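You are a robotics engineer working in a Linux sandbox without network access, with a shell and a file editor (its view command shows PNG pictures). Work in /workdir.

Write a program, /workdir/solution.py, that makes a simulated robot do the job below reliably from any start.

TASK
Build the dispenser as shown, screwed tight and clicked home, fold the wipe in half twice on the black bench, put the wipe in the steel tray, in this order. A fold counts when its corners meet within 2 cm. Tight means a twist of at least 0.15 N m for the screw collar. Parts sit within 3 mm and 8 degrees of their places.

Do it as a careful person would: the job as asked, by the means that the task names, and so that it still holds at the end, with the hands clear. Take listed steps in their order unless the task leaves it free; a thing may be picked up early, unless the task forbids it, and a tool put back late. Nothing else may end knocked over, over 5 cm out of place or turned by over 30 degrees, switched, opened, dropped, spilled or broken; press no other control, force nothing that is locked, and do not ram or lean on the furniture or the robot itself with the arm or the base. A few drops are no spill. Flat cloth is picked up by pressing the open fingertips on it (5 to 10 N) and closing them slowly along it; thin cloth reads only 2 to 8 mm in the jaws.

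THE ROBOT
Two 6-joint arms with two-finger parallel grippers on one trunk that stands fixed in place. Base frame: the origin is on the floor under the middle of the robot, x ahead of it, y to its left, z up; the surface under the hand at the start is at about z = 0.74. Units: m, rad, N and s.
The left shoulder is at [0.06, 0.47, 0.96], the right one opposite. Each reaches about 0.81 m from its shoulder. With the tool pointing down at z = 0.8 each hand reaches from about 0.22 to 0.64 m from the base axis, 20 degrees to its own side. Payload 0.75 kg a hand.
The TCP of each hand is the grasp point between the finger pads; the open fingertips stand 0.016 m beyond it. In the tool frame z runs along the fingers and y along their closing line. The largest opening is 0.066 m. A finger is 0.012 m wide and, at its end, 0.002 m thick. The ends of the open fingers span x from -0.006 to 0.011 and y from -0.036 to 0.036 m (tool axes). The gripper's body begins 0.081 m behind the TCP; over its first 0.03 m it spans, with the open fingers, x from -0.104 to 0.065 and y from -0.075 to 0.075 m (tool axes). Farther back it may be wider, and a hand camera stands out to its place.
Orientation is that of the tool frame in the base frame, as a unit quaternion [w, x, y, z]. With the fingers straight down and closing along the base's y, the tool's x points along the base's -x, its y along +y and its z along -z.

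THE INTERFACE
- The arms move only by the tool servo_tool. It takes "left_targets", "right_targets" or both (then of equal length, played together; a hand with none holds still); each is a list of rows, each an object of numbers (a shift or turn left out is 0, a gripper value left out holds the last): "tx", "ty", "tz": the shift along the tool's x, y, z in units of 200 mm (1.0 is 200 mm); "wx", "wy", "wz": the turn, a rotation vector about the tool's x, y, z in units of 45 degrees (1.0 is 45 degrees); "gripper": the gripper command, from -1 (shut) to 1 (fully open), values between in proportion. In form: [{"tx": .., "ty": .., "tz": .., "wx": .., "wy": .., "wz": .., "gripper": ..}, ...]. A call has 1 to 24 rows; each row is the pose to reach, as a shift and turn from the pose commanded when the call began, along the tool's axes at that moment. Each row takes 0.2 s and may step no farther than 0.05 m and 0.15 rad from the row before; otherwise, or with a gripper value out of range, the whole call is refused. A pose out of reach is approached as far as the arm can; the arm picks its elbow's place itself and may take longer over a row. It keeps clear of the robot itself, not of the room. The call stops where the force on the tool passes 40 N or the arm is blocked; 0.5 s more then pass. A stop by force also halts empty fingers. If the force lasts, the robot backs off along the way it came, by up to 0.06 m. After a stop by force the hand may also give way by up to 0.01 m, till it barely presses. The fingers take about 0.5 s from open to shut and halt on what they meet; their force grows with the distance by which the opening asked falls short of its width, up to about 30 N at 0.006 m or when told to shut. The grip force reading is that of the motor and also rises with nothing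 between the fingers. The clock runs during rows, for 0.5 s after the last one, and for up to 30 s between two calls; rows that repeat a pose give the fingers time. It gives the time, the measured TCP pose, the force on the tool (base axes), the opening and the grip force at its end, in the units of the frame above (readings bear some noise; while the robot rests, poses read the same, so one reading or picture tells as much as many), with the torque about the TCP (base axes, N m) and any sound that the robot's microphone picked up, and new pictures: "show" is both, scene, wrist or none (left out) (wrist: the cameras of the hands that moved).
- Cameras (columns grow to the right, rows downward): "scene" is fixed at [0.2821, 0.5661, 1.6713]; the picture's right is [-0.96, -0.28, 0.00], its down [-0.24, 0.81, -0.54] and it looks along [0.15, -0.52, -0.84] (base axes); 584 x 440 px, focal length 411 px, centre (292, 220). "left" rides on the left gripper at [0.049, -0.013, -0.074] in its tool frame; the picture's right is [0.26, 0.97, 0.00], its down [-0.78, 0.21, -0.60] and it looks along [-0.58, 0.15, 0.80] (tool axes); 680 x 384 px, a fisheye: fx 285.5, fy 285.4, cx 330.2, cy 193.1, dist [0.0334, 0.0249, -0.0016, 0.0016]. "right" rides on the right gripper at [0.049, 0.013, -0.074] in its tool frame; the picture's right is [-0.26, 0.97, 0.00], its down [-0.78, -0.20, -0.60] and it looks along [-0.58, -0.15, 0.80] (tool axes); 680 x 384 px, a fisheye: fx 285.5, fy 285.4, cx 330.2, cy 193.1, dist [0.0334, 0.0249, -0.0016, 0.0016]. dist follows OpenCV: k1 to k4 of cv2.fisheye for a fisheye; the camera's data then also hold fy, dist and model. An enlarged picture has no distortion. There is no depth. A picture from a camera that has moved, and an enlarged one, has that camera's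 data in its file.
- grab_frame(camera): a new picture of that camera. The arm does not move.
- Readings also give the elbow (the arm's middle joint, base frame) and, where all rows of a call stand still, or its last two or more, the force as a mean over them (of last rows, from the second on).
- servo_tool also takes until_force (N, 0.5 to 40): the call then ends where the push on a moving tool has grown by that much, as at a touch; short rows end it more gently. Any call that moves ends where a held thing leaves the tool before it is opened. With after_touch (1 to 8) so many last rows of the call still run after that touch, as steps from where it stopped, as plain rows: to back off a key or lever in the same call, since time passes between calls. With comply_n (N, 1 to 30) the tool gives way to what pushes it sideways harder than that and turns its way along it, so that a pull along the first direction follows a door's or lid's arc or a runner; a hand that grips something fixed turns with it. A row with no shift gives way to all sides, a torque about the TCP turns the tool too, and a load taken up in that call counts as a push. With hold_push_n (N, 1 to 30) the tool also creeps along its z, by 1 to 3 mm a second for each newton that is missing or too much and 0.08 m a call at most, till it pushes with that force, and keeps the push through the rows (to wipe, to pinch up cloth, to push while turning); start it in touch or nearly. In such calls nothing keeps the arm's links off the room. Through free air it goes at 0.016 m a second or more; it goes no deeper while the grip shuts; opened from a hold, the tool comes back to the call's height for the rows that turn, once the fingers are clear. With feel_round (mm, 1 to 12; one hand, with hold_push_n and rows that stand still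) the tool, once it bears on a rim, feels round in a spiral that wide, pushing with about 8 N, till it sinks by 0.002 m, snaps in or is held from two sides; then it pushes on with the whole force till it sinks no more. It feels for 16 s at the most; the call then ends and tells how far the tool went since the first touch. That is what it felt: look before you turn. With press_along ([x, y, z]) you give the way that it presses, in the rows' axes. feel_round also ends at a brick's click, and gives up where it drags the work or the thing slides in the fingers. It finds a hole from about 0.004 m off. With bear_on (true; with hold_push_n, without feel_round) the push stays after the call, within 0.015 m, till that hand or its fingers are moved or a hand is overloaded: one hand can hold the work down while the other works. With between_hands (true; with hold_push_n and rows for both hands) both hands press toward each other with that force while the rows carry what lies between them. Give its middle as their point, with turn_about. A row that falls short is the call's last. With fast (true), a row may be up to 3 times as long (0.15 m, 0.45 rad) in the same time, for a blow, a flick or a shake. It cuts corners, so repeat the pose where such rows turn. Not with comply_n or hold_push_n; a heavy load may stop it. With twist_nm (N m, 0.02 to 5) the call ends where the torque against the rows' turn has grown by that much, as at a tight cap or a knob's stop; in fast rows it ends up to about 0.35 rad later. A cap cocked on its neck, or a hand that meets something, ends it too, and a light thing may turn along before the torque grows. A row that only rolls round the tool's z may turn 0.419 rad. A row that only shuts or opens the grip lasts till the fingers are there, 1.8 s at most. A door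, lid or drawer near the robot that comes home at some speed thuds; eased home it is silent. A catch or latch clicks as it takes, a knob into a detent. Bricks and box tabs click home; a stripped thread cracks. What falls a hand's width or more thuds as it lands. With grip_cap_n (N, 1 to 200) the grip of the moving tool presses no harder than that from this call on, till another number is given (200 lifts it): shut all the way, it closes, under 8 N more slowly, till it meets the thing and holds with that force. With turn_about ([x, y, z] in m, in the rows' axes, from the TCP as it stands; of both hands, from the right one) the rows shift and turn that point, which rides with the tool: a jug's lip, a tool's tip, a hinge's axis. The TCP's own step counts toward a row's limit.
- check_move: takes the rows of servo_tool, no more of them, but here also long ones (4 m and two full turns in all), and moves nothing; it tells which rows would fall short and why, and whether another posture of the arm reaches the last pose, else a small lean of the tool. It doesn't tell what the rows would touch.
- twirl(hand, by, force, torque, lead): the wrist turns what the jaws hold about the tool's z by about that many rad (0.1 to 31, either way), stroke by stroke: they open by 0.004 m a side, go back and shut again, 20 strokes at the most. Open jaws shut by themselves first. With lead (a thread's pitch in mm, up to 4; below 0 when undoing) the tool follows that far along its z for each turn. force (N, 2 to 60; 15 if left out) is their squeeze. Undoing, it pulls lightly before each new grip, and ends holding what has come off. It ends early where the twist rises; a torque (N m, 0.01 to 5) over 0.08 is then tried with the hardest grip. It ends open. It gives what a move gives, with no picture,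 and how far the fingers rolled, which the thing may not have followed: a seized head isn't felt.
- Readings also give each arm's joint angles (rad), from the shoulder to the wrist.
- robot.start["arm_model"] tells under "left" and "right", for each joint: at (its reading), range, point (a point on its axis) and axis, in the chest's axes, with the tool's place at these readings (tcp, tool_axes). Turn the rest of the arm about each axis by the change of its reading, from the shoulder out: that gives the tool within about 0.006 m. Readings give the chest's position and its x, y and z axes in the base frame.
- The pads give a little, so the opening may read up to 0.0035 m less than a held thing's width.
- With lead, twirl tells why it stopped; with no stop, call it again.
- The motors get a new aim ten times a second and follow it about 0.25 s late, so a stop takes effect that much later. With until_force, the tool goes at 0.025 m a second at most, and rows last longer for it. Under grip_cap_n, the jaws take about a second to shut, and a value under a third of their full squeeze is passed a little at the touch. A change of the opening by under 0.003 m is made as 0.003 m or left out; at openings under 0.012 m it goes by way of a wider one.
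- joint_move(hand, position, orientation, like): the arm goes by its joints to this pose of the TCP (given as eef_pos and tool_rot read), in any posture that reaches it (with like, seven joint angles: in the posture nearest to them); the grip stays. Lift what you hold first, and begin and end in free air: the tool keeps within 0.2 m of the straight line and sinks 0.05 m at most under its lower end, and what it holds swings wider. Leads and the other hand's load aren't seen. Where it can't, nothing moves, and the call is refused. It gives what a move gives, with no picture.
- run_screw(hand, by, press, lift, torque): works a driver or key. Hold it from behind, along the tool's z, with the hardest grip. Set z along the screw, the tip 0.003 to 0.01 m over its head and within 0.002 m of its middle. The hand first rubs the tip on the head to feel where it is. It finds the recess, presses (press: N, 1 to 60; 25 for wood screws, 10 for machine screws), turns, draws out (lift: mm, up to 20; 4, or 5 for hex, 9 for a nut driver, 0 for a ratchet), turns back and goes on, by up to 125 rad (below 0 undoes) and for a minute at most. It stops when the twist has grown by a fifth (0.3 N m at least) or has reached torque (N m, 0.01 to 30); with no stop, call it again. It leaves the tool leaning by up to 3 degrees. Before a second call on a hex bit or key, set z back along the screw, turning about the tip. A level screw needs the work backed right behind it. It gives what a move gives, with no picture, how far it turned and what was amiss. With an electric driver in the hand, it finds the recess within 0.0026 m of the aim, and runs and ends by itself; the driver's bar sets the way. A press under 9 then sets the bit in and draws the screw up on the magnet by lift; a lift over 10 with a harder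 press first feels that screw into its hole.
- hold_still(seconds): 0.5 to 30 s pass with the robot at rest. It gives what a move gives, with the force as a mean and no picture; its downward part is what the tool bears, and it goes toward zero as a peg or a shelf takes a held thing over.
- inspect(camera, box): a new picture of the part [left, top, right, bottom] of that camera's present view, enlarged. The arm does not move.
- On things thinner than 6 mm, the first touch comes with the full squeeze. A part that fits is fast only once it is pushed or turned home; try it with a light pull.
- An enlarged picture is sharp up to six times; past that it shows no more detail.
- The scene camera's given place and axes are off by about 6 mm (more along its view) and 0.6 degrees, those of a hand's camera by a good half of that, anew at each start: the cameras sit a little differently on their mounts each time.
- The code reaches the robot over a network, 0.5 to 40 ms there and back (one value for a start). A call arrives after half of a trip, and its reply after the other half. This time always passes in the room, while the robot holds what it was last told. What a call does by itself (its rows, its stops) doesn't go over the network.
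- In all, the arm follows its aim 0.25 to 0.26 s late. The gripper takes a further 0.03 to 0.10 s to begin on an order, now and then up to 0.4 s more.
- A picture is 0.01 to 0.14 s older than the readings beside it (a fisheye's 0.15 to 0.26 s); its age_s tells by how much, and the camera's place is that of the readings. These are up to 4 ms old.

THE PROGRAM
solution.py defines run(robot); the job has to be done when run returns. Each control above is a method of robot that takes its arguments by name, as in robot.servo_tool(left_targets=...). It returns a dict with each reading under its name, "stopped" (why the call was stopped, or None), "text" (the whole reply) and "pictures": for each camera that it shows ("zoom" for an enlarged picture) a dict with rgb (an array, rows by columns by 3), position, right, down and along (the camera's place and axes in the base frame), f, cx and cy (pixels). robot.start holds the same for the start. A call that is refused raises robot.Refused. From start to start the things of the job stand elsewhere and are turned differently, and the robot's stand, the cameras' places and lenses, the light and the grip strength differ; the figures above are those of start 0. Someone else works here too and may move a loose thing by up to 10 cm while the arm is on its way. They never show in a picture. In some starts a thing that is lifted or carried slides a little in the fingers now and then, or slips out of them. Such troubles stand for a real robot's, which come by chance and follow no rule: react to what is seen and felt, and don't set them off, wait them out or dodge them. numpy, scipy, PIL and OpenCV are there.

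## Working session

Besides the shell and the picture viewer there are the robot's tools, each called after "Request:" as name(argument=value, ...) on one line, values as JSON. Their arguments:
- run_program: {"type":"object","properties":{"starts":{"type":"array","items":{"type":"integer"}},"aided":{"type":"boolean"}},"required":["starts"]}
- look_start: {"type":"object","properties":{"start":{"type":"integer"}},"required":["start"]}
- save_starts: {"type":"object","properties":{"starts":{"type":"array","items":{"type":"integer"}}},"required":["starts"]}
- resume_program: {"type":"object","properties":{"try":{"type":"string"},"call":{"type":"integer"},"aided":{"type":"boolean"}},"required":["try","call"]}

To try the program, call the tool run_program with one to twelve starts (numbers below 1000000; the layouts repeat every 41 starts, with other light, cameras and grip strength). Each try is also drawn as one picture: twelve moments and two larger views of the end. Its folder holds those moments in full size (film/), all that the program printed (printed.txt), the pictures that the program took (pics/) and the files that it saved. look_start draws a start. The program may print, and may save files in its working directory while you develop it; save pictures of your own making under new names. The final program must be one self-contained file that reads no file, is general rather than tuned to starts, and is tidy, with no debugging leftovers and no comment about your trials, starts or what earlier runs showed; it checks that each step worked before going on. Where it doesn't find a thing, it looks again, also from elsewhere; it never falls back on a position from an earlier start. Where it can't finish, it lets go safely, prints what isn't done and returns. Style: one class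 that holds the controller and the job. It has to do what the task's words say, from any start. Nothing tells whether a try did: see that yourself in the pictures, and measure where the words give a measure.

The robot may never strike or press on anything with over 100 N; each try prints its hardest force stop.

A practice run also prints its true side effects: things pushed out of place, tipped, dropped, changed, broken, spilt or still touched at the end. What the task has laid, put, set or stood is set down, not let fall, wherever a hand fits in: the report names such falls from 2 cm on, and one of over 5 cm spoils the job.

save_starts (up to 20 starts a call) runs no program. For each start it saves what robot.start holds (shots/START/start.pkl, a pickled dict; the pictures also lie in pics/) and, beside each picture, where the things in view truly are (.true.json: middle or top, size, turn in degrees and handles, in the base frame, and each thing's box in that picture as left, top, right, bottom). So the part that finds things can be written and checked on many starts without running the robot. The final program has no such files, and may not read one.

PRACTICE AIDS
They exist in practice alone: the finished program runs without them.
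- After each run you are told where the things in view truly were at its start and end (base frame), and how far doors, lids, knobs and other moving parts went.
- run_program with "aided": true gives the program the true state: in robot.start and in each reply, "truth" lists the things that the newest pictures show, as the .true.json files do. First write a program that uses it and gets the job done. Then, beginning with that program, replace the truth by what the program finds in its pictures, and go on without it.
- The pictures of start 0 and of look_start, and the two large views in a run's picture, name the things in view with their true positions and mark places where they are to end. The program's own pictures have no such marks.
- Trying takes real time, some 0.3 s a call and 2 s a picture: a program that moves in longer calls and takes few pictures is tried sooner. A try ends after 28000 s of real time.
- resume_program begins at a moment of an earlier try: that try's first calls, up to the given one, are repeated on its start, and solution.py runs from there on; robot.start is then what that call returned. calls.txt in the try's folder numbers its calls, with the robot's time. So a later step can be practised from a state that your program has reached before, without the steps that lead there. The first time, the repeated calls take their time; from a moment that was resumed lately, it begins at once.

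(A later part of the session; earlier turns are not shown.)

```bash
cd /workdir && cat dev/cloth10.py && cat dev/spy.py dev/cloth_util.py
```

```text
def variant(k):
    S=SECOND_FOLD;S.slack=0.024;sw=(0.7,0.3)[k//6]
    S.lay=[(0.27,0.016,0.045,0,0,0.6,2),(0.21,0.016,0.08,0.2*sw,0,0.7,2),(0.15,0.016,0.085,0.5*sw,0.2,0.7,2)]
    S.close=[(0.09,0.016,0.07,0.8*sw,0.4,0.7,1),(0.055,0.016,0.042,0.95*sw,0.55,0.6,1),(0.03,0.016,0.02,sw,0.6,0.6,3)]
def passing(j,route,stop):
    s=DispenserJob.passing(j,route,stop)
    if route.style is SECOND_FOLD and stop[0]<0.1:s.point=s.point+route.target[:3,0]*0.012*(0.6-s.lean@route.target[:3,0])
    return s
Cloth.passing=passing
def poise(j,arm,points,other,share):
    """stance for points, keeping to own side of a plane between them and the other hand's point"""
    points=np.array(points);mid=points.mean(0);F=pose(points[np.argmin(norm(points-other))],turn(Z*(azimuth(other-mid)-np.pi/2)))
    gap=(other-F[:3,3])@F[:3,1]*share;way=azimuth(mid-arm.shoulder)
    s=min([j.stance(arm,F,gap,apply(inverse(F),points),way+yaw,LEANS,norm(LEANS-F[:3,1]*0.5)**2+0.1*yaw**2,0) for yaw in np.arange(-4,5)*0.5],key=lambda s:s.cost)
    j.note('poise',arm.name,s.cost,np.degrees(s.yaw),s.lean@F[:3,:3]);return s
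def land(j,s):
    j.travel(s.arm,j.tiptoe(s.point+Z*0.05,s.yaw,s.lean),0.001);j.touch_down(s.arm,j.tiptoe(s.point,s.yaw,s.lean))
    return offset(j.tiptoe(s.point,s.yaw,s.lean),j.tool(s.arm),TIP)[2]
def iron(j,jobs,mode):
    """jobs: (stance, strokes)"""
    zs=[land(j,s) for s,_ in jobs]
    def at(i,u,h):return [j.displaced(s,st[i][0]+u*(st[i][1]-st[i][0])-s.point+Z*(z+h)) for (s,st),z in zip(jobs,zs)]
    for i in range(len(jobs[0][1])):
        if i:j.carry([at(i-1,1,0.045),at(i,0,0.045),at(i,0,0.01)],0.025)
        if mode=='hover':path=[at(i,0,0.01 if i else 0),at(i,0,0.004),at(i,1,0.004)]
        else:path=[at(i,0,0.01 if i else 0),at(i,0,0.008)]+[at(i,u,h) for u in np.linspace(0,0.72,5)[1:] for h in (0.008,-0.001,0.008)]+[at(i,1,0.008)]
        j.carry(path,0.012);j.note('stroke',[(offset(j.tiptoe(s.point,s.yaw,s.lean),j.tool(s.arm),TIP)[:3],s.arm.force) for s in path[-1]])
        j.carry([path[-1],at(i,1,0.045)],0.025);j.probe('wipe','iron%d'%i,[jobs[0][0].arm])
def held_iron(j,arm,spot,strokes,mode):
    other=j.left if arm is j.right else j.right;strokes=np.array(strokes)
    h=poise(j,other,[spot],strokes[:,0].mean(0),0.4);s=poise(j,arm,strokes.reshape(-1,3),spot,0.4)
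    j.travel(arm,j.tiptoe(strokes[0,1]+Z*0.06,s.yaw,s.lean),0.001)
    land(j,h);iron(j,[(s,strokes)],mode);j.carry([[h],[j.displaced(h,Z*0.05)]]);j.anchor(other)
def main(j,robot):
    L,R=j.arms;j.robot=Spy(robot,j);j.begin();k=LIST.index(j.layout);variant(k);j.map_room()
    j.phase=1;p=j.plan_first_fold(j.wipe);j.note('PLAN',p.cost,j.mm(p.result));j.fold(p)
    S=[apply(r.target,[[(0.055,0.055,0),(-0.015,-0.015,0)],[(0.018,0.08,0),(0.006,-0.02,0)]]) for r in p.routes]
    if k%3==2:
        for r,st in zip(p.routes,S):held_iron(j,r.arm,apply(r.target,(0.07,0.16,0)),st,'hover')
    else:iron(j,[(poise(j,r.arm,st.reshape(-1,3),o[1,0],0.45),st) for r,st,o in zip(p.routes,S,S[::-1])],('hover','pat')[k%3])
    j.phase=2;j.find_wipe();gaps(j,'fold1');j.note('OUTLINE',j.mm(j.wipe))
    p=j.plan_second_fold(j.wipe,1500);j.note('PLAN',p.cost);j.fold(p)
    C=min([r.target for r in p.routes],key=lambda T:norm(T[:3,3]-p.result[0]))
    held_iron(j,L if C[1,0]<0 else R,apply(C,(0.125,0.06,0)),apply(C,[[(0.07,0.02,0),(-0.025,0,0)],[(0.065,0.07,0),(-0.025,0.07,0)],[(0.065,0.12,0),(-0.025,0.14,0)],[(0.05,0.05,0),(-0.02,-0.02,0)]]),('hover','pat')[k%2])
    j.phase=3;j.find_wipe();j.park(R);gaps(j,'fold2');j.note('OUTLINE',j.mm(j.wipe))
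    p=j.plan_laying(j.wipe,300);j.note('PLAN',p.cost);j.lay_in_tray(p)
    j.park(R);gaps(j,'tray')
class Spy:
    def __init__(s,robot,job):s.r=robot;s.j=job;s.start=robot.start;s.Refused=robot.Refused
    def __getattr__(s,name):
        def f(**a):
            r=getattr(s.r,name)(**a)
            for w in r.get('truth',None) or []:
                if w['name']=='wipe' and r.get('pictures'):s.j.own=np.array(w['own_corners']);s.j.wc=np.array(w['centre']);s.j.hull=np.array(w['corners'])
            return r
        return f
def rel(j,C,P):return (apply(inverse(C),np.array(P))*1000).round().astype(int).tolist()
def seen(j,route,miss):
    c=j.own+j.gauge;d=(c-route.target[:3,3]);low=d[(d[:,2]<0.02)&(norm(d)<0.1)]
    t=(low.mean(0)*[1,1,0]) if len(low) else None
    R=route.target[:3,:3]
    j.note('SEEN',route.arm.name,'vision',None if miss is None else (miss@R)[:2],'truth',*[(x@R) for x in low])
    return miss if miss is not None and (t is None or norm(miss-t)<0.012) else t if t is not None else np.zeros(3)
Cloth.seen=seen
old_probe=Cloth.probe
def probe(j,name,tag,arms=()):
    old_probe(j,name,tag,arms)
    if name=='wipe' and tag not in('shut',):
        for r in j.routes:
            C=r.source if tag in('set','held') else r.target;tip=apply(j.tool(r.arm),TIP);c=j.own+j.gauge
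            near=[p for p in c if norm(p-tip)<0.09 or norm(p-C[:3,3])<0.09]
            j.note('AT',j.phase,tag,r.arm.name[0],'tip',rel(j,C,tip),'corners',*[rel(j,C,p) for p in near],'w','%.1f'%(r.arm.width*1000))
Cloth.probe=probe
def gaps(j,tag):
    j.shot(tag,j.wc,0.17);c=j.own;j.note('GAPS',tag,[round(1000*norm((c[a]-c[b]))) for a in range(4) for b in range(a)])
LIST=[0,3,5,9,18,7,8,10,12,4,15,2]
class Cloth(Dev):
    def shot(self,tag,c=None,size=0.2):
        c=self.wc if c is None else c
        w=self.snap(tag,np.array(c),size).get('wipe')
        if w:self.wc=np.array(w['centre']);self.own=np.array(w['own_corners']);self.note('WIPE',tag,(self.own*1000-[0,0,740]).round().astype(int).tolist(),w['top_z'],w['lies_open'],{k:v for k,v in w.items() if k not in('name','centre','corners','top_z','own_corners','lies_open','box')},'#%d'%(self.n-1))
        return self.own
    def hand(self,arm,tag):
        self.calls+=1;u=self.project(self.imagine(arm,self.tool(arm)),apply(self.tool(arm),TIP))
        r=self.robot.inspect(camera=arm.name,box=[float(x) for x in(u[0]-150,max(0,u[1]-125),u[0]+150,min(384,u[1]+100))])
        cv2.imwrite('t%02d_%s.jpg'%(self.n,tag),r['pictures']['zoom']['rgb'][...,::-1]);self.n+=1
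        for w in r.get('truth',[]):
            if w['name']=='wipe':self.wc=np.array(w['centre']);self.own=np.array(w['own_corners']);self.note('WIPE',tag,(self.own*1000-[0,0,740]).round().astype(int).tolist(),w['top_z'],w['lies_open'],'#%d'%(self.n-1))
    def mm(self,p):return ((np.array(p)-self.gauge)*1000-[0,0,740]).round().astype(int).tolist()
    def begin(self):
        w=[t for t in self.robot.start['truth'] if t['name']=='wipe'][0];self.wc=np.array(w['centre']);own=self.own=np.array(w['own_corners'])
        c=CACHE.get(tuple(np.round(self.scene0['position'],3).tolist()))
        if c:
            self.layout=c['start']
            for arm,v in zip(self.arms,c['arms']):arm.errors,arm.sag,arm.play=map(np.array,v);arm.unsure=True
            for k,T in c['places'].items():self.set_place(k,np.array(T),FORMS[k.split()[0]])
            self.park(self.right);self.park(self.left)
        else:self.layout=-1;self.survey();self.save('survey')
        self.wipe=np.array([self.places[f'corner {i}'].pose[:3,3] for i in range(4)]);self.wipe[:,2]=BENCH
        self.gauge=(self.wipe.mean(0)-own.mean(0))*[1,1,0];self.note('GAUGE',self.gauge)
    def probe(self,name,tag,arms=()):
        if name!='wipe':return Dev.probe(self,name,tag)
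        self.note('TIPS',tag,self.mm([apply(self.tool(a),TIP) for a in self.arms]),'WIDTH',*[round(a.width*1000,1) and '%.1f'%(a.width*1000) for a in self.arms])
        if tag in('set','shut'):return
        for a in arms:self.hand(a,tag)
        if not arms or tag=='down':self.shot(tag,self.wc,0.17)
    def show_cloth(self,tag,views,centre,reach,cell,points):
        counts=np.full(2,4*int(reach/cell/2));origin=centre[:2]-(counts-1)*cell/2
        m=np.zeros(counts,np.uint8);m[tuple(np.round((points[:,:2]-origin)/cell).astype(int).T)]=1
        ims=[]
        for v in views:
            im,w=self.chart(v,origin,cell,counts,BENCH+0.003);im=(im*np.where(w>0,1,0.4)[...,None]).clip(0,255).astype(np.uint8)[...,::-1].copy()
            cv2.drawContours(im,cv2.findContours(m,cv2.RETR_LIST,cv2.CHAIN_APPROX_NONE)[0],-1,(0,0,255),1);ims.append(im[::-1,::-1])
        cv2.imwrite('t%02d_%s.jpg'%(self.n,tag),np.hstack(ims))
        pickle.dump(dict(views=[{**vars(v),'arm':v.arm.name,'smooth':None,'rgb':cv2.imencode('.jpg',(v.rgb/v.arm.balance).round().clip(0,255).astype(np.uint8),[1,96])[1]} for v in views],centre=centre,reach=reach,cell=cell),open('t%02d.pkl'%self.n,'wb'));self.n+=1
def run(robot):
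    j=Cloth(robot)
    try:main(j,robot)
    except Exception:j.note(traceback.format_exc());print(traceback.format_exc()[-200:])
```

```bash
cd /workdir && cat src/00_head.py src/06_parts.py src/10_class.py src/20_arm.py
```

```text
"""Build the alcohol dispenser, fold the wipe twice and lay it in the steel tray.

Poses are 4 x 4 matrices in the base frame; units are m, rad and N.
"""
from types import SimpleNamespace as Record

import cv2
import numpy as np
from scipy import ndimage
from scipy.spatial import ConvexHull, cKDTree
from scipy.spatial.transform import Rotation

X, Y, Z = np.eye(3)
BENCH = 0.74                # height of the bench top
FINGERTIP = 0.016           # how far the fingertips stand beyond the TCP
OPENING = 0.066             # largest opening of the jaws
PARTS_AREA = (0.50, 0.27), (0.31, 0.37)     # middle and half sizes of where things are looked for
WIPE_AREA = (0.48, -0.08), (0.20, 0.28)
TRAY_AREA = (0.48, -0.38), (0.20, 0.24)
LEAFLET_AREA = (0.82, 0.15), (0.16, 0.30)
STATIONS = {    # where the hands look from: x, y, z, yaw, lean and the azimuth of the lean
    'left': [(0.36, 0.24, 0.98, 0.0, 0.2, 3.1), (0.42, 0.12, 0.97, 0.9, 0.3, -1.6), (0.52, 0.32, 0.96, 1.3, 0.35, -0.3),
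             (0.55, 0.46, 0.97, 0.1, 0.2, 3.1), (0.34, 0.50, 0.97, -0.4, 0.35, 2.8), (0.33, 0.35, 0.96, -1.6, 0.25, 1.6),
             (0.56, 0.33, 0.95, -2.1, 0.35, 0.3), (0.47, 0.13, 0.98, -0.6, 0.1, -0.6), (0.44, 0.38, 0.98, 0.0, 0.1, 3.1)],
    'right': [(0.42, -0.35, 0.98, -0.9, 0.2, 2.2), (0.42, -0.42, 0.98, 0.6, 0.25, -2.2),
              (0.52, -0.22, 0.97, 1.7, 0.3, -0.5), (0.36, -0.12, 1.0, 1.2, 0.25, -2.4),
              (0.40, -0.06, 1.0, 0.0, 0.15, 2.5), (0.50, -0.05, 0.96, -1.2, 0.35, 1.2)]}
ROW_KEYS = ('tx', 'ty', 'tz', 'wx', 'wy', 'wz')


def unit(v):
    v = np.asarray(v, float)
    return v / np.maximum(np.linalg.norm(v, axis=-1, keepdims=True), 1e-12)


def norm(v):
    return np.linalg.norm(v, axis=-1)


def wrap(angle, period=2 * np.pi):
    return (angle + period / 2) % period - period / 2


def heading(angle):
    return np.stack([np.cos(angle), np.sin(angle), 0.0 * angle], axis=-1)


def azimuth(v):
    return np.arctan2(v[..., 1], v[..., 0])


def turn(vector):
    """Rotation matrix of a rotation vector."""
    return cv2.Rodrigues(np.asarray(vector, float))[0]


def turn_vector(matrix):
    return Rotation.from_matrix(matrix).as_rotvec()


def angle_between(A, B):
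    return np.arccos(np.clip((np.sum(A[:3, :3] * B[:3, :3]) - 1) / 2, -1, 1))


def pose(position=(0, 0, 0), rotation=np.eye(3)):
    T = np.eye(4)
    T[:3, :3], T[:3, 3] = rotation, position
    return T


def inverse(T):
    return pose(-T[:3, :3].T @ T[:3, 3], T[:3, :3].T)


def apply(T, points):
    return np.asarray(points) @ T[:3, :3].T + T[:3, 3]


def shifted(T, shift):
    moved = T.copy()
    moved[..., :3, 3] += shift
    return moved


def turned(T, vector, centre=None):
    """The pose turned by a rotation vector (base axes) about a point, by default its own origin."""
    centre = T[:3, 3] if centre is None else centre
    R = turn(vector)
    return pose(centre + R @ (T[:3, 3] - centre), R @ T[:3, :3])


def offset(A, B, point=(0, 0, 0)):
    """How far a point that rides with a pose shifts, and how far the pose turns, from A to B."""
    return np.r_[apply(B, point) - apply(A, point), turn_vector(B[:3, :3] @ A[:3, :3].T)]


def swing(a, b):
    """Shortest rotation vector that takes direction a to direction b."""
    axis = np.cross(a, b)
    return unit(axis) * np.arctan2(norm(axis), np.dot(a, b))


def downward(yaw, lean=0.0, toward=0.0):
    """Tool axes with the fingers down, turned by yaw, the fingers then leant toward an azimuth."""
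    return turn(np.cross(heading(toward), Z) * lean) @ turn(Z * yaw) @ np.diag([-1.0, 1.0, -1.0])
def square(z, half):
    return ring(z, 0, (half, half), count=4)


def labels(half_width, distance, heights):
    """Outlines of the bands of a label on each of four walls."""
    return [np.array([[distance, -half_width, low], [distance, half_width, low], [distance, half_width, high],
                      [distance, -half_width, high]]) / 1000 @ turn(Z * wall * np.pi / 2).T
            for wall in range(4) for low, high in zip(heights, heights[1:])]


FORMS = {
    'bottle': shape([np.vstack([lathe((0, 1.9), (2, 3.85), (67.3, 3.85), (69.3, 2.35), half=(22.2, 22.2)),
                                ring(72, 15.1)]), lathe((72, 15.1), (85, 15.2), (85.9, 14.7))],
                    [ring(85.9, 9)] + labels(20.1, 26.15, (27.6, 53.3, 59.8)), middle=43, hue=(34, 14), sides=4,
                    marks=[(square(62, 27), 1)], blur=4),
    'pump': shape([lathe((-72.4, 2.8), (-30.2, 2.8)), lathe((-30.2, 2.8), (-24.1, 7.6), (0, 7.6)),
                   lathe((0, 14.5), (2.1, 14.5)), lathe((2.1, 6.2), (33.2, 6.2), (33.7, 5.7)),
                   lathe((33.7, 3.2), (40, 3.2), (40.5, 2.7))], middle=-16, sides=1,
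                  rest=pose(Z * 0.0143, turn(Y * np.radians(80.9))),
                  marks=[(ring(7, 0, (21, 2.8), (-50, 0), 4), 1), (ring(13, 0, (13, 7.6), (-14, 0), 4), 1),
                         (ring(13, 0, (2, 14), (1, 0), 4), 1), (ring(18, 0, (16, 4), (20, 0), 4), 1)]),
    'stem': shape([lathe((33.7, 3.2), (39.3, 3.2), (40.5, 2))], [ring(40.5, 2), ring(39.3, 3.2), ring(33.7, 5.45)],
                  middle=36),
    'collar': shape([lathe((0, 20.9), (10.8, 20.9), (13.1, 20.6), (13.8, 20.3))], [ring(13.7, 20.4), ring(13.8, 7.35)],
                    middle=7, hue=(0, 16), marks=[(ring(10, 21), 1)], blur=3),
    'sleeve': shape([lathe((0, 10.5), (0.6, 11.15), (24.5, 11.15), (25.1, 10.55))],
                    [ring(25.1, 10.55), ring(25.1, 7.4), ring(24.5, 6.8)], [ring(0.6, 6.8)], mouth=(0.0245, 0.0065),
                    middle=12.5, hue=(152, 25), marks=[(ring(16, 12), 1)], blur=3),
    'dish': shape([lathe((0, 7), (8.5, 22.8), (20, 23.55))],
                  [ring(20, 23.55), ring(20, 22.2)], [ring(13.5, 17)], mouth=(0.02, 0.0217), middle=14,
                  marks=[(ring(20, 23.5), 1)]),
    'cover': shape([lathe((0, 27.2), (12.2, 27.2), (13.95, 26.45), (14.7, 24.7))], middle=7.5, hue=(214, 20),
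                   marks=[(ring(10, 27.5), 1)], blur=3),
    'nest': shape([block((-32, 32), (-46.2, 46.2), (0, 1.6)), block((-32.1, 32.1), (-32.1, 32.1), (1.6, 21.5))],
                  [square(21.5, 32.1), square(21.5, 28)], middle=15, sides=2,
                  marks=[(square(21.5, 32), 1), (ring(1.6, 0, (32, 46), count=4), 1)]),
    'stand': shape([lathe((0, 28), (4.8, 28)), lathe((4.8, 14), (78.9, 14))],
                   [ring(4.8, 28), ring(78.9, 14), ring(78.9, 9.1)], middle=40,
                   marks=[(ring(4.8, 28), 1), (ring(78.9, 14), 1), (ring(78.9, 9.1), -1)]),
    'tray': shape([lathe((0, 6), (22, 10), half=(100, 100))], [ring(22, 10, (100, 100))], middle=11, sides=4,
                  marks=[(ring(22, 10, (100, 100)), 1)], blur=4),
    'leaflet': shape([np.vstack([block((-96, 96), (-210, 210), (0,)), block((-2, 2), (-210, 210), (265,))])],
                     middle=100, sides=2, marks=[(ring(0, 0, (96, 210), count=4), 1)], blur=5),
    'wipe': shape([block((-152, 152), (-152, 152), (0, 1))], hue=(195, 30), sides=4, marks=[(square(1, 152), 1)],
                  blur=12),
    'corner': shape([], [np.array([[0, 0, 1], [22, 0, 1], [0, 0, 1], [0, 22, 1]]) / 1000], middle=1, sides=1,
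                    marks=[(np.array([[0, 0, 1], [30, 0, 1], [0, 30, 1]]) / 1000, 1.6)], blur=1.5),
}

# The hand in its tool frame; the finger is the one on the side of +y, with the jaws shut.
FINGER = [np.vstack([block((-1, 9), (0, 2), (16,)), block((-27, 20), (6, 25), (-50,))]),
          block((-28, 28), (6, 27), (-78, -47))]
PALM = [block((-22, 22), (-78, 78), (-108, -75)), block((15, 66), (-26, 26), (-97, -68)),
        block((-117, -20), (-27, 27), (-142, -94)), block((-42, 42), (-42, 42), (-250, -85))]
PAD = np.array([0.0035, 0, 0.012])       # middle of the gripping ends of the fingers
HUB = np.array([0, 0, 0.012])            # the point between them that stays put when the wrist rolls
TIP = np.array([0.004, 0, FINGERTIP])    # middle of the fingertips
FINGER_FACES, PALM_FACES = [faces(body) for body in FINGER], [faces(body) for body in PALM]
FINGER_SKIN, PALM_SKIN = [np.vstack([surface_points(body, 0.014) for body in bodies]) for bodies in (FINGER, PALM)]
ROBOT_STAND = surface_points(block((120, 185), (-620, 620), (740, 835)), 0.02)

# Where a part may be gripped: height on its axis and width there. It is fitted with the first of these grips.
GRIPS = {'bottle': [(0.078, 0.029)], 'pump': [(0.019, 0.012), (-0.014, 0.0145), (-0.040, 0.005)],
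         'collar': [(0.007, 0.040)], 'sleeve': [(0.014, 0.021)], 'dish': [(0.014, 0.046)], 'cover': [(0.007, 0.053)]}

# The dispenser from the bottom up. A part is aimed at onto, to within play, and ends seat above that one's origin. So
# far above the seat it clears the work (clear) and may catch on an edge (rim). A push fit is pressed at its floor.
STEPS = {
    'bottle': Record(onto='nest', play=0.003, seat=0.004, clear=0.0175, rim=0.0175, floor=None),
    'pump': Record(onto='bottle', play=0.006, seat=0.086, clear=0.0725, rim=0.0725, floor=None),
    'collar': Record(onto='stem', play=0.0018, seat=-0.003, clear=0.0435, rim=0.025, floor=None),
    'sleeve': Record(onto='stem', play=0.0016, seat=0.005, clear=0.0355, rim=0.0287, floor=None),
    'dish': Record(onto='stem', play=0.0015, seat=0.0337, clear=0.0068, rim=0.0068, floor=0.0135),
    'cover': Record(onto='dish', play=0.002, seat=0.0137, clear=0.0063, rim=0.0063, floor=0.0147),
}
AWKWARD = 5.0                   # a part whose grasp costs more than this is first moved to a better spot
LEAD = 0.003 / (2 * np.pi)      # how far the collar sinks for each radian
COLLAR_HOME = -0.009            # its height over the pump's origin when it is right down
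NEST_SETBACK = 0.207            # how far behind the bench's front edge the nest is bolted down
SIDE = 0.303                    # of the open wipe
HALVED = np.array([[0, 1, 0], [0, -1, 0], [1, -1, 0], [1, 1, 0]]) * [0.145, SIDE / 2, 0]
LEANS = np.array([(x, y, 0) for x in np.arange(-8, 9) * 0.15 for y in np.arange(-8, 9) * 0.15 if np.hypot(x, y) < 1.25])
CELL = 0.005                    # of the map of the room over the bench
MAP_ORIGIN, MAP_SIZE = np.array([0.05, -0.65, BENCH]), np.array([180, 260, 70])
# Points on the hand, the room that each needs, and how far it moves along y as the jaws open.
HAND_PROBES = np.array([(*point, 0.018, 0) for body in PALM for point in surface_points(body, 0.026)]
                       + [(*point * [1, side, 1], 0.004, side / 2) for body in FINGER for point in surface_points(body, 0.02)
                          for side in (1, -1)])

# How a hand handles a corner of the wipe. Each stop is given from the corner that it is to meet: the fingertips' place
# (along the wipe's side, across toward the other hand, up), their swivel, their lean (along, across) and how much
# that lean matters.
FIRST_FOLD = Record(
    gap=SIDE / 2, facing=(1, 1, 0), opening=0.052, bite=(0.011, 0.011, 0), slide=(0.011, 0.011, 0), lean=(0, 0, 0), care=2,
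    slack=0.02, lay=[(-0.03, 0.013, 0.29, 0.8, 0, 0, 1), (0.04, 0.013, 0.22, 0.8, 0, 0, 1), (0.15, 0.013, 0.125, 0.8, 0, 0, 1),
                     (0.11, 0.014, 0.1, 0.6, 0, 0, 1)],
    close=[(0.07, 0.015, 0.072, 0.4, 0, 0, 1), (0.042, 0.016, 0.05, 0.1, 0, 0, 1), (0.014, 0.016, 0.022, 0, 0, 0, 2)])
SECOND_FOLD = Record(
    gap=0.0725, facing=(1, 1, 0), opening=OPENING, bite=(0.01, 0.01, 0), slide=(0.012, 0.012, 0), lean=(0.6, 0.6, 0), care=3,
    haul=0.1, slack=0.016, lay=[(0.2, 0.014, 0.115, 0.3, -0.4, 0.7, 2)],
    close=[(0.13, 0.014, 0.12, 0.7, 0, 0.7, 1), (0.08, 0.014, 0.095, 1.0, 0.3, 0.7, 1),
           (0.04, 0.014, 0.055, 1.2, 0.5, 0.6, 1), (0.022, 0.014, 0.022, 1.3, 0.6, 0.6, 3)])
TRAY_LAYING = Record(
    gap=np.inf, facing=(0, 1, 0), opening=0.046, bite=(0.005, 0, 0), slide=(0.023, 0, 0), lean=(0, 0, 0), care=2,
    slack=0.02, lay=[(0.21, 0, 0.06, 0, 0, 0, 1), (0.13, 0, 0.06, 0, 0, 0, 1)],
    close=[(0.06, 0, 0.04, 0, 0, 0, 1), (0.02, 0, 0.014, 0, 0, 0, 2)])


# What may be wrong with an arm's readings, as standard deviations: joint zeros, place of the shoulder,
# place and turn of the camera on the hand.
ARM_ERRORS = np.array([0.012, 0.008, 0.008, 0.05, 0.04, 0.055] + [0.007] * 3 + [0.004] * 3 + [0.006] * 3)
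STIFFNESS = np.array([43, 265, 227, 10, 37, 10.4])     # of the joints, N m per rad


class Unfinished(Exception):
    """A step of the job can't be done."""


class Mishap(Exception):
    """Something has gone wrong that another attempt may put right."""


class DispenserJob:
    """The controller and the job."""

    def __init__(self, robot):
        self.robot = robot
        self.left, self.right = self.arms = [self.describe_arm(name) for name in ('left', 'right')]
        self.places = {}        # where each thing that isn't in a hand stands
        self.sightings = []     # what the cameras have seen of these places
        self.missing = {}       # where things that have gone astray were last
        self.built = []         # the parts that are in their places
        self.ground = None      # outline of the part of the bench where they stood
        self.sounds = ''        # what the microphone has picked up during the present step

    @staticmethod
    def given_pose(picture):
        axes = np.array([picture['right'], picture['down'], picture['along']]).T
        return pose(picture['position'], Rotation.from_matrix(axes).as_matrix())

    # ------------------------------------------------------------------ kinematics

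    def describe_arm(self, name):
        """Geometry, friction estimate and calibration of one arm."""
        start = self.robot.start
        model = start['arm_model'][name]
        used = [0, 1, 3, 4, 5, 6]
        at = np.array(model['at'])[used]
        axes = np.array(model['axis'])[used]
        _, shoulder, elbow, _, wrist, _ = np.array(model['point'])[used]
        upper, fore, hand = elbow - shoulder, wrist - elbow, np.array(model['tcp']) - wrist
        arm = Record(
            name=name, shoulder=shoulder + start['chest position'], lengths=norm([upper, fore, hand]),
            crook=np.arctan2(upper[:2] @ unit((wrist - shoulder)[:2]), upper[2]) - at[1],
            signs=np.sign([axes[0, 2], 1, 1, axes[3] @ fore, 1, axes[5] @ hand]),
            limits=np.array(model['range'])[used],
            sag=np.array([0, -0.009, -0.004, 0, 0, 0]),                     # middle of each joint's dead band
            play=np.array([0.0065, 0.012, 0.009, 0.003, 0.0025, 0.0055]),   # half of its width
            unsure=False,                                                   # the robot has changed its own aim
            errors=np.zeros(len(ARM_ERRORS)), held=None, rested=True,
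            balance=self.white_balance(start['pictures'][name]['rgb']))
        self.note_readings(arm, start)
        arm.command = arm.q + arm.sag
        arm.mount = inverse(self.forward(arm, arm.q)) @ self.given_pose(start['pictures'][name])
        arm.lens = self.make_view(arm, start['pictures'][name])
        return arm

    @staticmethod
    def forward(arm, q):
        """Tool pose at these joint angles."""
        upper, fore, hand = arm.lengths
        a, b = q[1] + arm.crook, q[1] + q[2]
        waist = turn(Z * q[0])
        R = waist @ turn(Y * b) @ turn(Z * q[3]) @ turn(Y * q[4]) @ turn(Z * q[5])
        wrist = waist @ [upper * np.sin(a) + fore * np.sin(b), 0, upper * np.cos(a) + fore * np.cos(b)]
        return pose(arm.shoulder + wrist + hand * R[:, 2], R)

    @staticmethod
    def backward(arm, T):
        """Joint angles (elbow up, wrist bent down) for tool poses; the arm is stretched if they are too far."""
        upper, fore, hand = arm.lengths
        wrist = T[..., :3, 3] - hand * T[..., :3, 2] - arm.shoulder
        reach = np.minimum(norm(wrist), upper + fore - 1e-6)
        waist, zenith = azimuth(wrist), np.arctan2(norm(wrist[..., :2]), wrist[..., 2])
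        a = zenith - np.arccos((upper ** 2 + reach ** 2 - fore ** 2) / (2 * upper * reach))
        b = zenith + np.arccos((fore ** 2 + reach ** 2 - upper ** 2) / (2 * fore * reach))
        c, s = np.cos(waist), np.sin(waist)
        axes = [[c * np.cos(b), s * np.cos(b), -np.sin(b)], [-s, c, 0 * b], [c * np.sin(b), s * np.sin(b), np.cos(b)]]
        W = np.einsum('ij...,...jk->ik...', axes, T[..., :3, :3])
        return np.array([waist, a - arm.crook, b - a + arm.crook, np.arctan2(W[1, 2], W[0, 2]),
                         np.arccos(np.clip(W[2, 2], -1, 1)), np.arctan2(W[2, 1], -W[2, 0])]).T

    def tool(self, arm, q=None, errors=None):
        """Where the tool truly is at these (or the present) joint readings."""
        q = arm.q if q is None else q
        errors = arm.errors if errors is None else errors
        return shifted(self.forward(arm, q + errors[:6]), errors[6:9])

    def joints(self, arm, T):
        """The joint readings at which the tool truly has this pose."""
        return self.backward(arm, shifted(T, -arm.errors[6:9])) - arm.errors[:6]

    def strain(self, arm, T):
        """How awkward poses are for the arm: 0 is easy, 1 or more is not to be used."""
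        q = self.joints(arm, T)
        bend = q[..., 2] - arm.crook
        room = np.minimum(q - arm.limits[:, 0], arm.limits[:, 1] - q)[..., [0, 1, 3, 4, 5]].min(-1)
        return np.max([(0.85 - bend) / 0.4, (bend - 2.2) / 0.35, (0.7 - q[..., 4]) / 0.52, (0.4 - room) / 0.33], 0, initial=0)

    # ------------------------------------------------------------------ motion

    def note_readings(self, arm, reply):
        w, x, y, z = reply[arm.name + '_tool_rot']
        arm.q = self.backward(arm, pose(reply[arm.name + '_eef_pos'], Rotation.from_quat([x, y, z, w]).as_matrix()))
        arm.posture = list(reply[arm.name + '_joint angles'])
        arm.width = reply[arm.name + '_grip_width']
        arm.force = np.array(reply.get(arm.name + '_mean force', reply[arm.name + '_contact_force']))
        arm.torque = np.array(reply[arm.name + '_ft_torque'])

    def call(self, control, **arguments):
        """Use one of the robot's controls and note what it reads afterwards."""
        reply = getattr(self.robot, control)(**arguments)
        self.sounds += str(reply.get('heard') or '')
        for arm in self.arms:
            self.note_readings(arm, reply)
        return reply

    def drive(self, moves, free=True, relax=False, steady=False, **options):
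        """Play joint paths of equal length, given as (arm, joint rows, openings or None).

        Each joint is aimed past its target by its dead band; with steady, the way of the whole path counts for
        that. In free air what is left over teaches the band. With relax the aim ends in the middle of the band,
        where the joint doesn't creep.
        """
        plans, pushes = [], []
        for arm, path, openings in moves:
            way = np.vstack([arm.q, path])
            index, span = np.arange(1, len(way)), len(way) if steady else 2
            ahead = way[np.minimum(index + span, len(path))] - way[np.maximum(index - span - 1, 0)]
            push = np.clip(ahead / 0.0015, -1, 1) ** 3
            aims = way[1:] + arm.sag + arm.play * push
            plans.append((arm, np.vstack([aims, aims[-1], way[-1] + arm.sag]) if relax else aims, openings))
            pushes.append(push[-1])
        reply = self.play(plans, **options)
        for (arm, path, _), push in zip(moves, pushes):
            if free and not arm.unsure:
                miss = np.clip(path[-1] - arm.q, -0.015, 0.015) * (np.abs(push) > 0.9)
                arm.sag += miss * [0.4, 0.4, 0.4, 0.3, 0.2, 0.3]
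                arm.play = np.clip(arm.play + 0.08 * miss * push, 0.001, 0.02)
        return reply

    def play(self, plans, **options):
        """Send the motors these aims, given as (arm, joint rows, openings or None), leading in to the first."""
        jumps = [offset(self.forward(arm, arm.command), self.forward(arm, aims[0])) for arm, aims, _ in plans]
        lead = np.linspace(0, 1, int(max(max(norm(j[:3]) / 0.04, norm(j[3:]) / 0.13) for j in jumps)) + 2)[1:-1, None]
        plans = [(arm, np.vstack([arm.command + lead * (aims[0] - arm.command), aims]), openings)
                 for arm, aims, openings in plans]
        for first in range(0, len(plans[0][1]), 24):
            targets = {}
            for arm, aims, openings in plans:
                origin = inverse(self.forward(arm, arm.command))
                rows = targets[arm.name + '_targets'] = []
                for i, aim in enumerate(aims[first:first + 24], first):
                    step = origin @ self.forward(arm, aim)
                    values = np.r_[step[:3, 3] / 0.2, turn_vector(step[:3, :3]) / (np.pi / 4)]
                    rows.append(dict(zip(ROW_KEYS, values.tolist())))
                    if openings is not None:
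                        rows[-1]['gripper'] = self.grip_value(np.take(openings, i, mode='clip'))
            reply = self.call('servo_tool', **targets, **options)
            for arm, aims, _ in plans:
                arm.command, arm.rested = aims[first:first + 24][-1].copy(), False
                if reply['stopped'] or 'hold_push_n' in options or 'out of reach' in reply['text']:
                    arm.command, arm.unsure = arm.q + arm.sag, True
            if reply['stopped']:
                break
        for arm, _, _ in plans:
            self.check_grip(arm, reply)
        return reply

    @staticmethod
    def grip_value(opening):
        return float(np.clip(2 * opening / OPENING - 1, -1, 1))

    def anchor(self, arm):
        """In free air, give the motors an aim that is known again."""
        if arm.unsure:
            aim = arm.q + arm.sag
            T = self.forward(arm, aim)
            x, y, z, w = Rotation.from_matrix(T[:3, :3]).as_quat().tolist()
            self.call('joint_move', hand=arm.name, position=T[:3, 3].tolist(), orientation=[w, x, y, z], like=arm.posture)
            self.note('anchor', aim - arm.sag - arm.q)  # dev
            arm.command, arm.unsure, arm.rested = aim, False, False

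    def line(self, arm, goal, start=None, speed=0.034, rows=None):
        """Joint rows along the straight line to a pose, easing off at the end; speed is the longest step."""
        start = self.tool(arm) if start is None else start
        first, last = self.joints(arm, start), self.joints(arm, goal)

        def between(s):
            return pose(start[:3, 3] + s * (goal - start)[:3, 3], self.tool(arm, first + s * (last - first))[:3, :3])

        shares = np.linspace(0, 1, 13)
        poses = [between(s) for s in shares]
        effort = np.cumsum([0] + [max(norm((b - a)[:3, 3]) / speed, angle_between(a, b) / 0.105, 1e-6)
                                  for a, b in zip(poses, poses[1:])])
        steps = self.eased(rows or effort[-1]) * effort[-1]
        return np.array([self.joints(arm, between(s)) for s in np.interp(steps, effort, shares)])

    @staticmethod
    def eased(length):
        """Fractions of a way that is so many full steps long, with short first and last steps."""
        steps = np.r_[0.6, np.ones(max(0, int(np.ceil(length - 1.4)))), 0.6, 0.2]
        return np.cumsum(steps) / steps.sum()

    def move(self, arm, goal, opening=None, speed=0.034, **options):
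        return self.drive([(arm, self.line(arm, goal, speed=speed), opening)], **options)

    def nudge(self, arm, point, shift):
        """Shift a point of the tool a little by three joints alone; friction keeps the others just where they are."""
        here, joints = self.tool(arm), np.eye(6)[[1, 3, 4]]
        effect = np.array([offset(here, self.tool(arm, arm.q + 1e-3 * joint), point)[:3] for joint in joints]) * 1e3
        change = np.linalg.solve(effect @ effect.T + 4e-4 * np.eye(3), effect @ shift) @ joints
        shares = np.linspace(0, 1, int(norm(shift) / 0.003) + 2)[1:]
        return self.drive([(arm, arm.q + np.outer(shares, change), None)], free=False, relax=True, steady=True)

    @staticmethod
    def slant(arm, point):
        """The way that a point goes, for each unit of depth, when the shoulder alone lowers it."""
        lever = point - arm.shoulder
        return heading(azimuth(lever)) * lever[2] / norm(lever[:2]) - Z

    def settle(self, arm, goal, point, tolerance):
        """Bring a point of the tool, which is near its place, right there."""
        slant = self.slant(arm, apply(goal, point))
        for _ in range(7):
            miss = offset(self.tool(arm), goal, point)[:3]
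            aside = miss + slant * miss[2]
            self.note('settle', aside[:2], miss[2] * 1000)  # dev
            if norm(aside) < tolerance and abs(miss[2]) < 0.0018:
                break
            if norm(aside) < 0.0035:
                self.nudge(arm, point, miss if abs(miss[2]) > 0.0012 else aside)
            else:
                self.move(arm, goal, speed=0.015, relax=True)

    def jaws(self, arm, opening, **options):
        """Open or shut the jaws where the hand stands."""
        rows = [{'gripper': self.grip_value(opening)}] * 2
        return self.call('servo_tool', **{arm.name + '_targets': rows}, **options)

    def loading(self, arm, point, force=0.0, twist=0.0):
        """How far to aim each joint ahead for a point of the tool to bear straight down and to twist clockwise."""
        here = self.tool(arm)
        effect = np.array([offset(here, self.tool(arm, arm.q - nudge), point) for nudge in 1e-4 * np.eye(6)]) * 1e4
        return (force * effect[:, 2] + twist * effect[:, 5]) / STIFFNESS

    def press(self, arm, point, force, twist=0.0):
        """Load what the tool touches or holds."""
        shares = np.r_[np.linspace(0, 1, int(force / 3) + 2)[1:], 1]
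        path = arm.q + np.outer(shares, self.loading(arm, point, force, twist))
        return self.drive([(arm, path, None)], free=False, steady=True)

    def ease(self, arm):
        """Let the arm stand without pushing."""
        return self.drive([(arm, [arm.q], None)], free=False)
```

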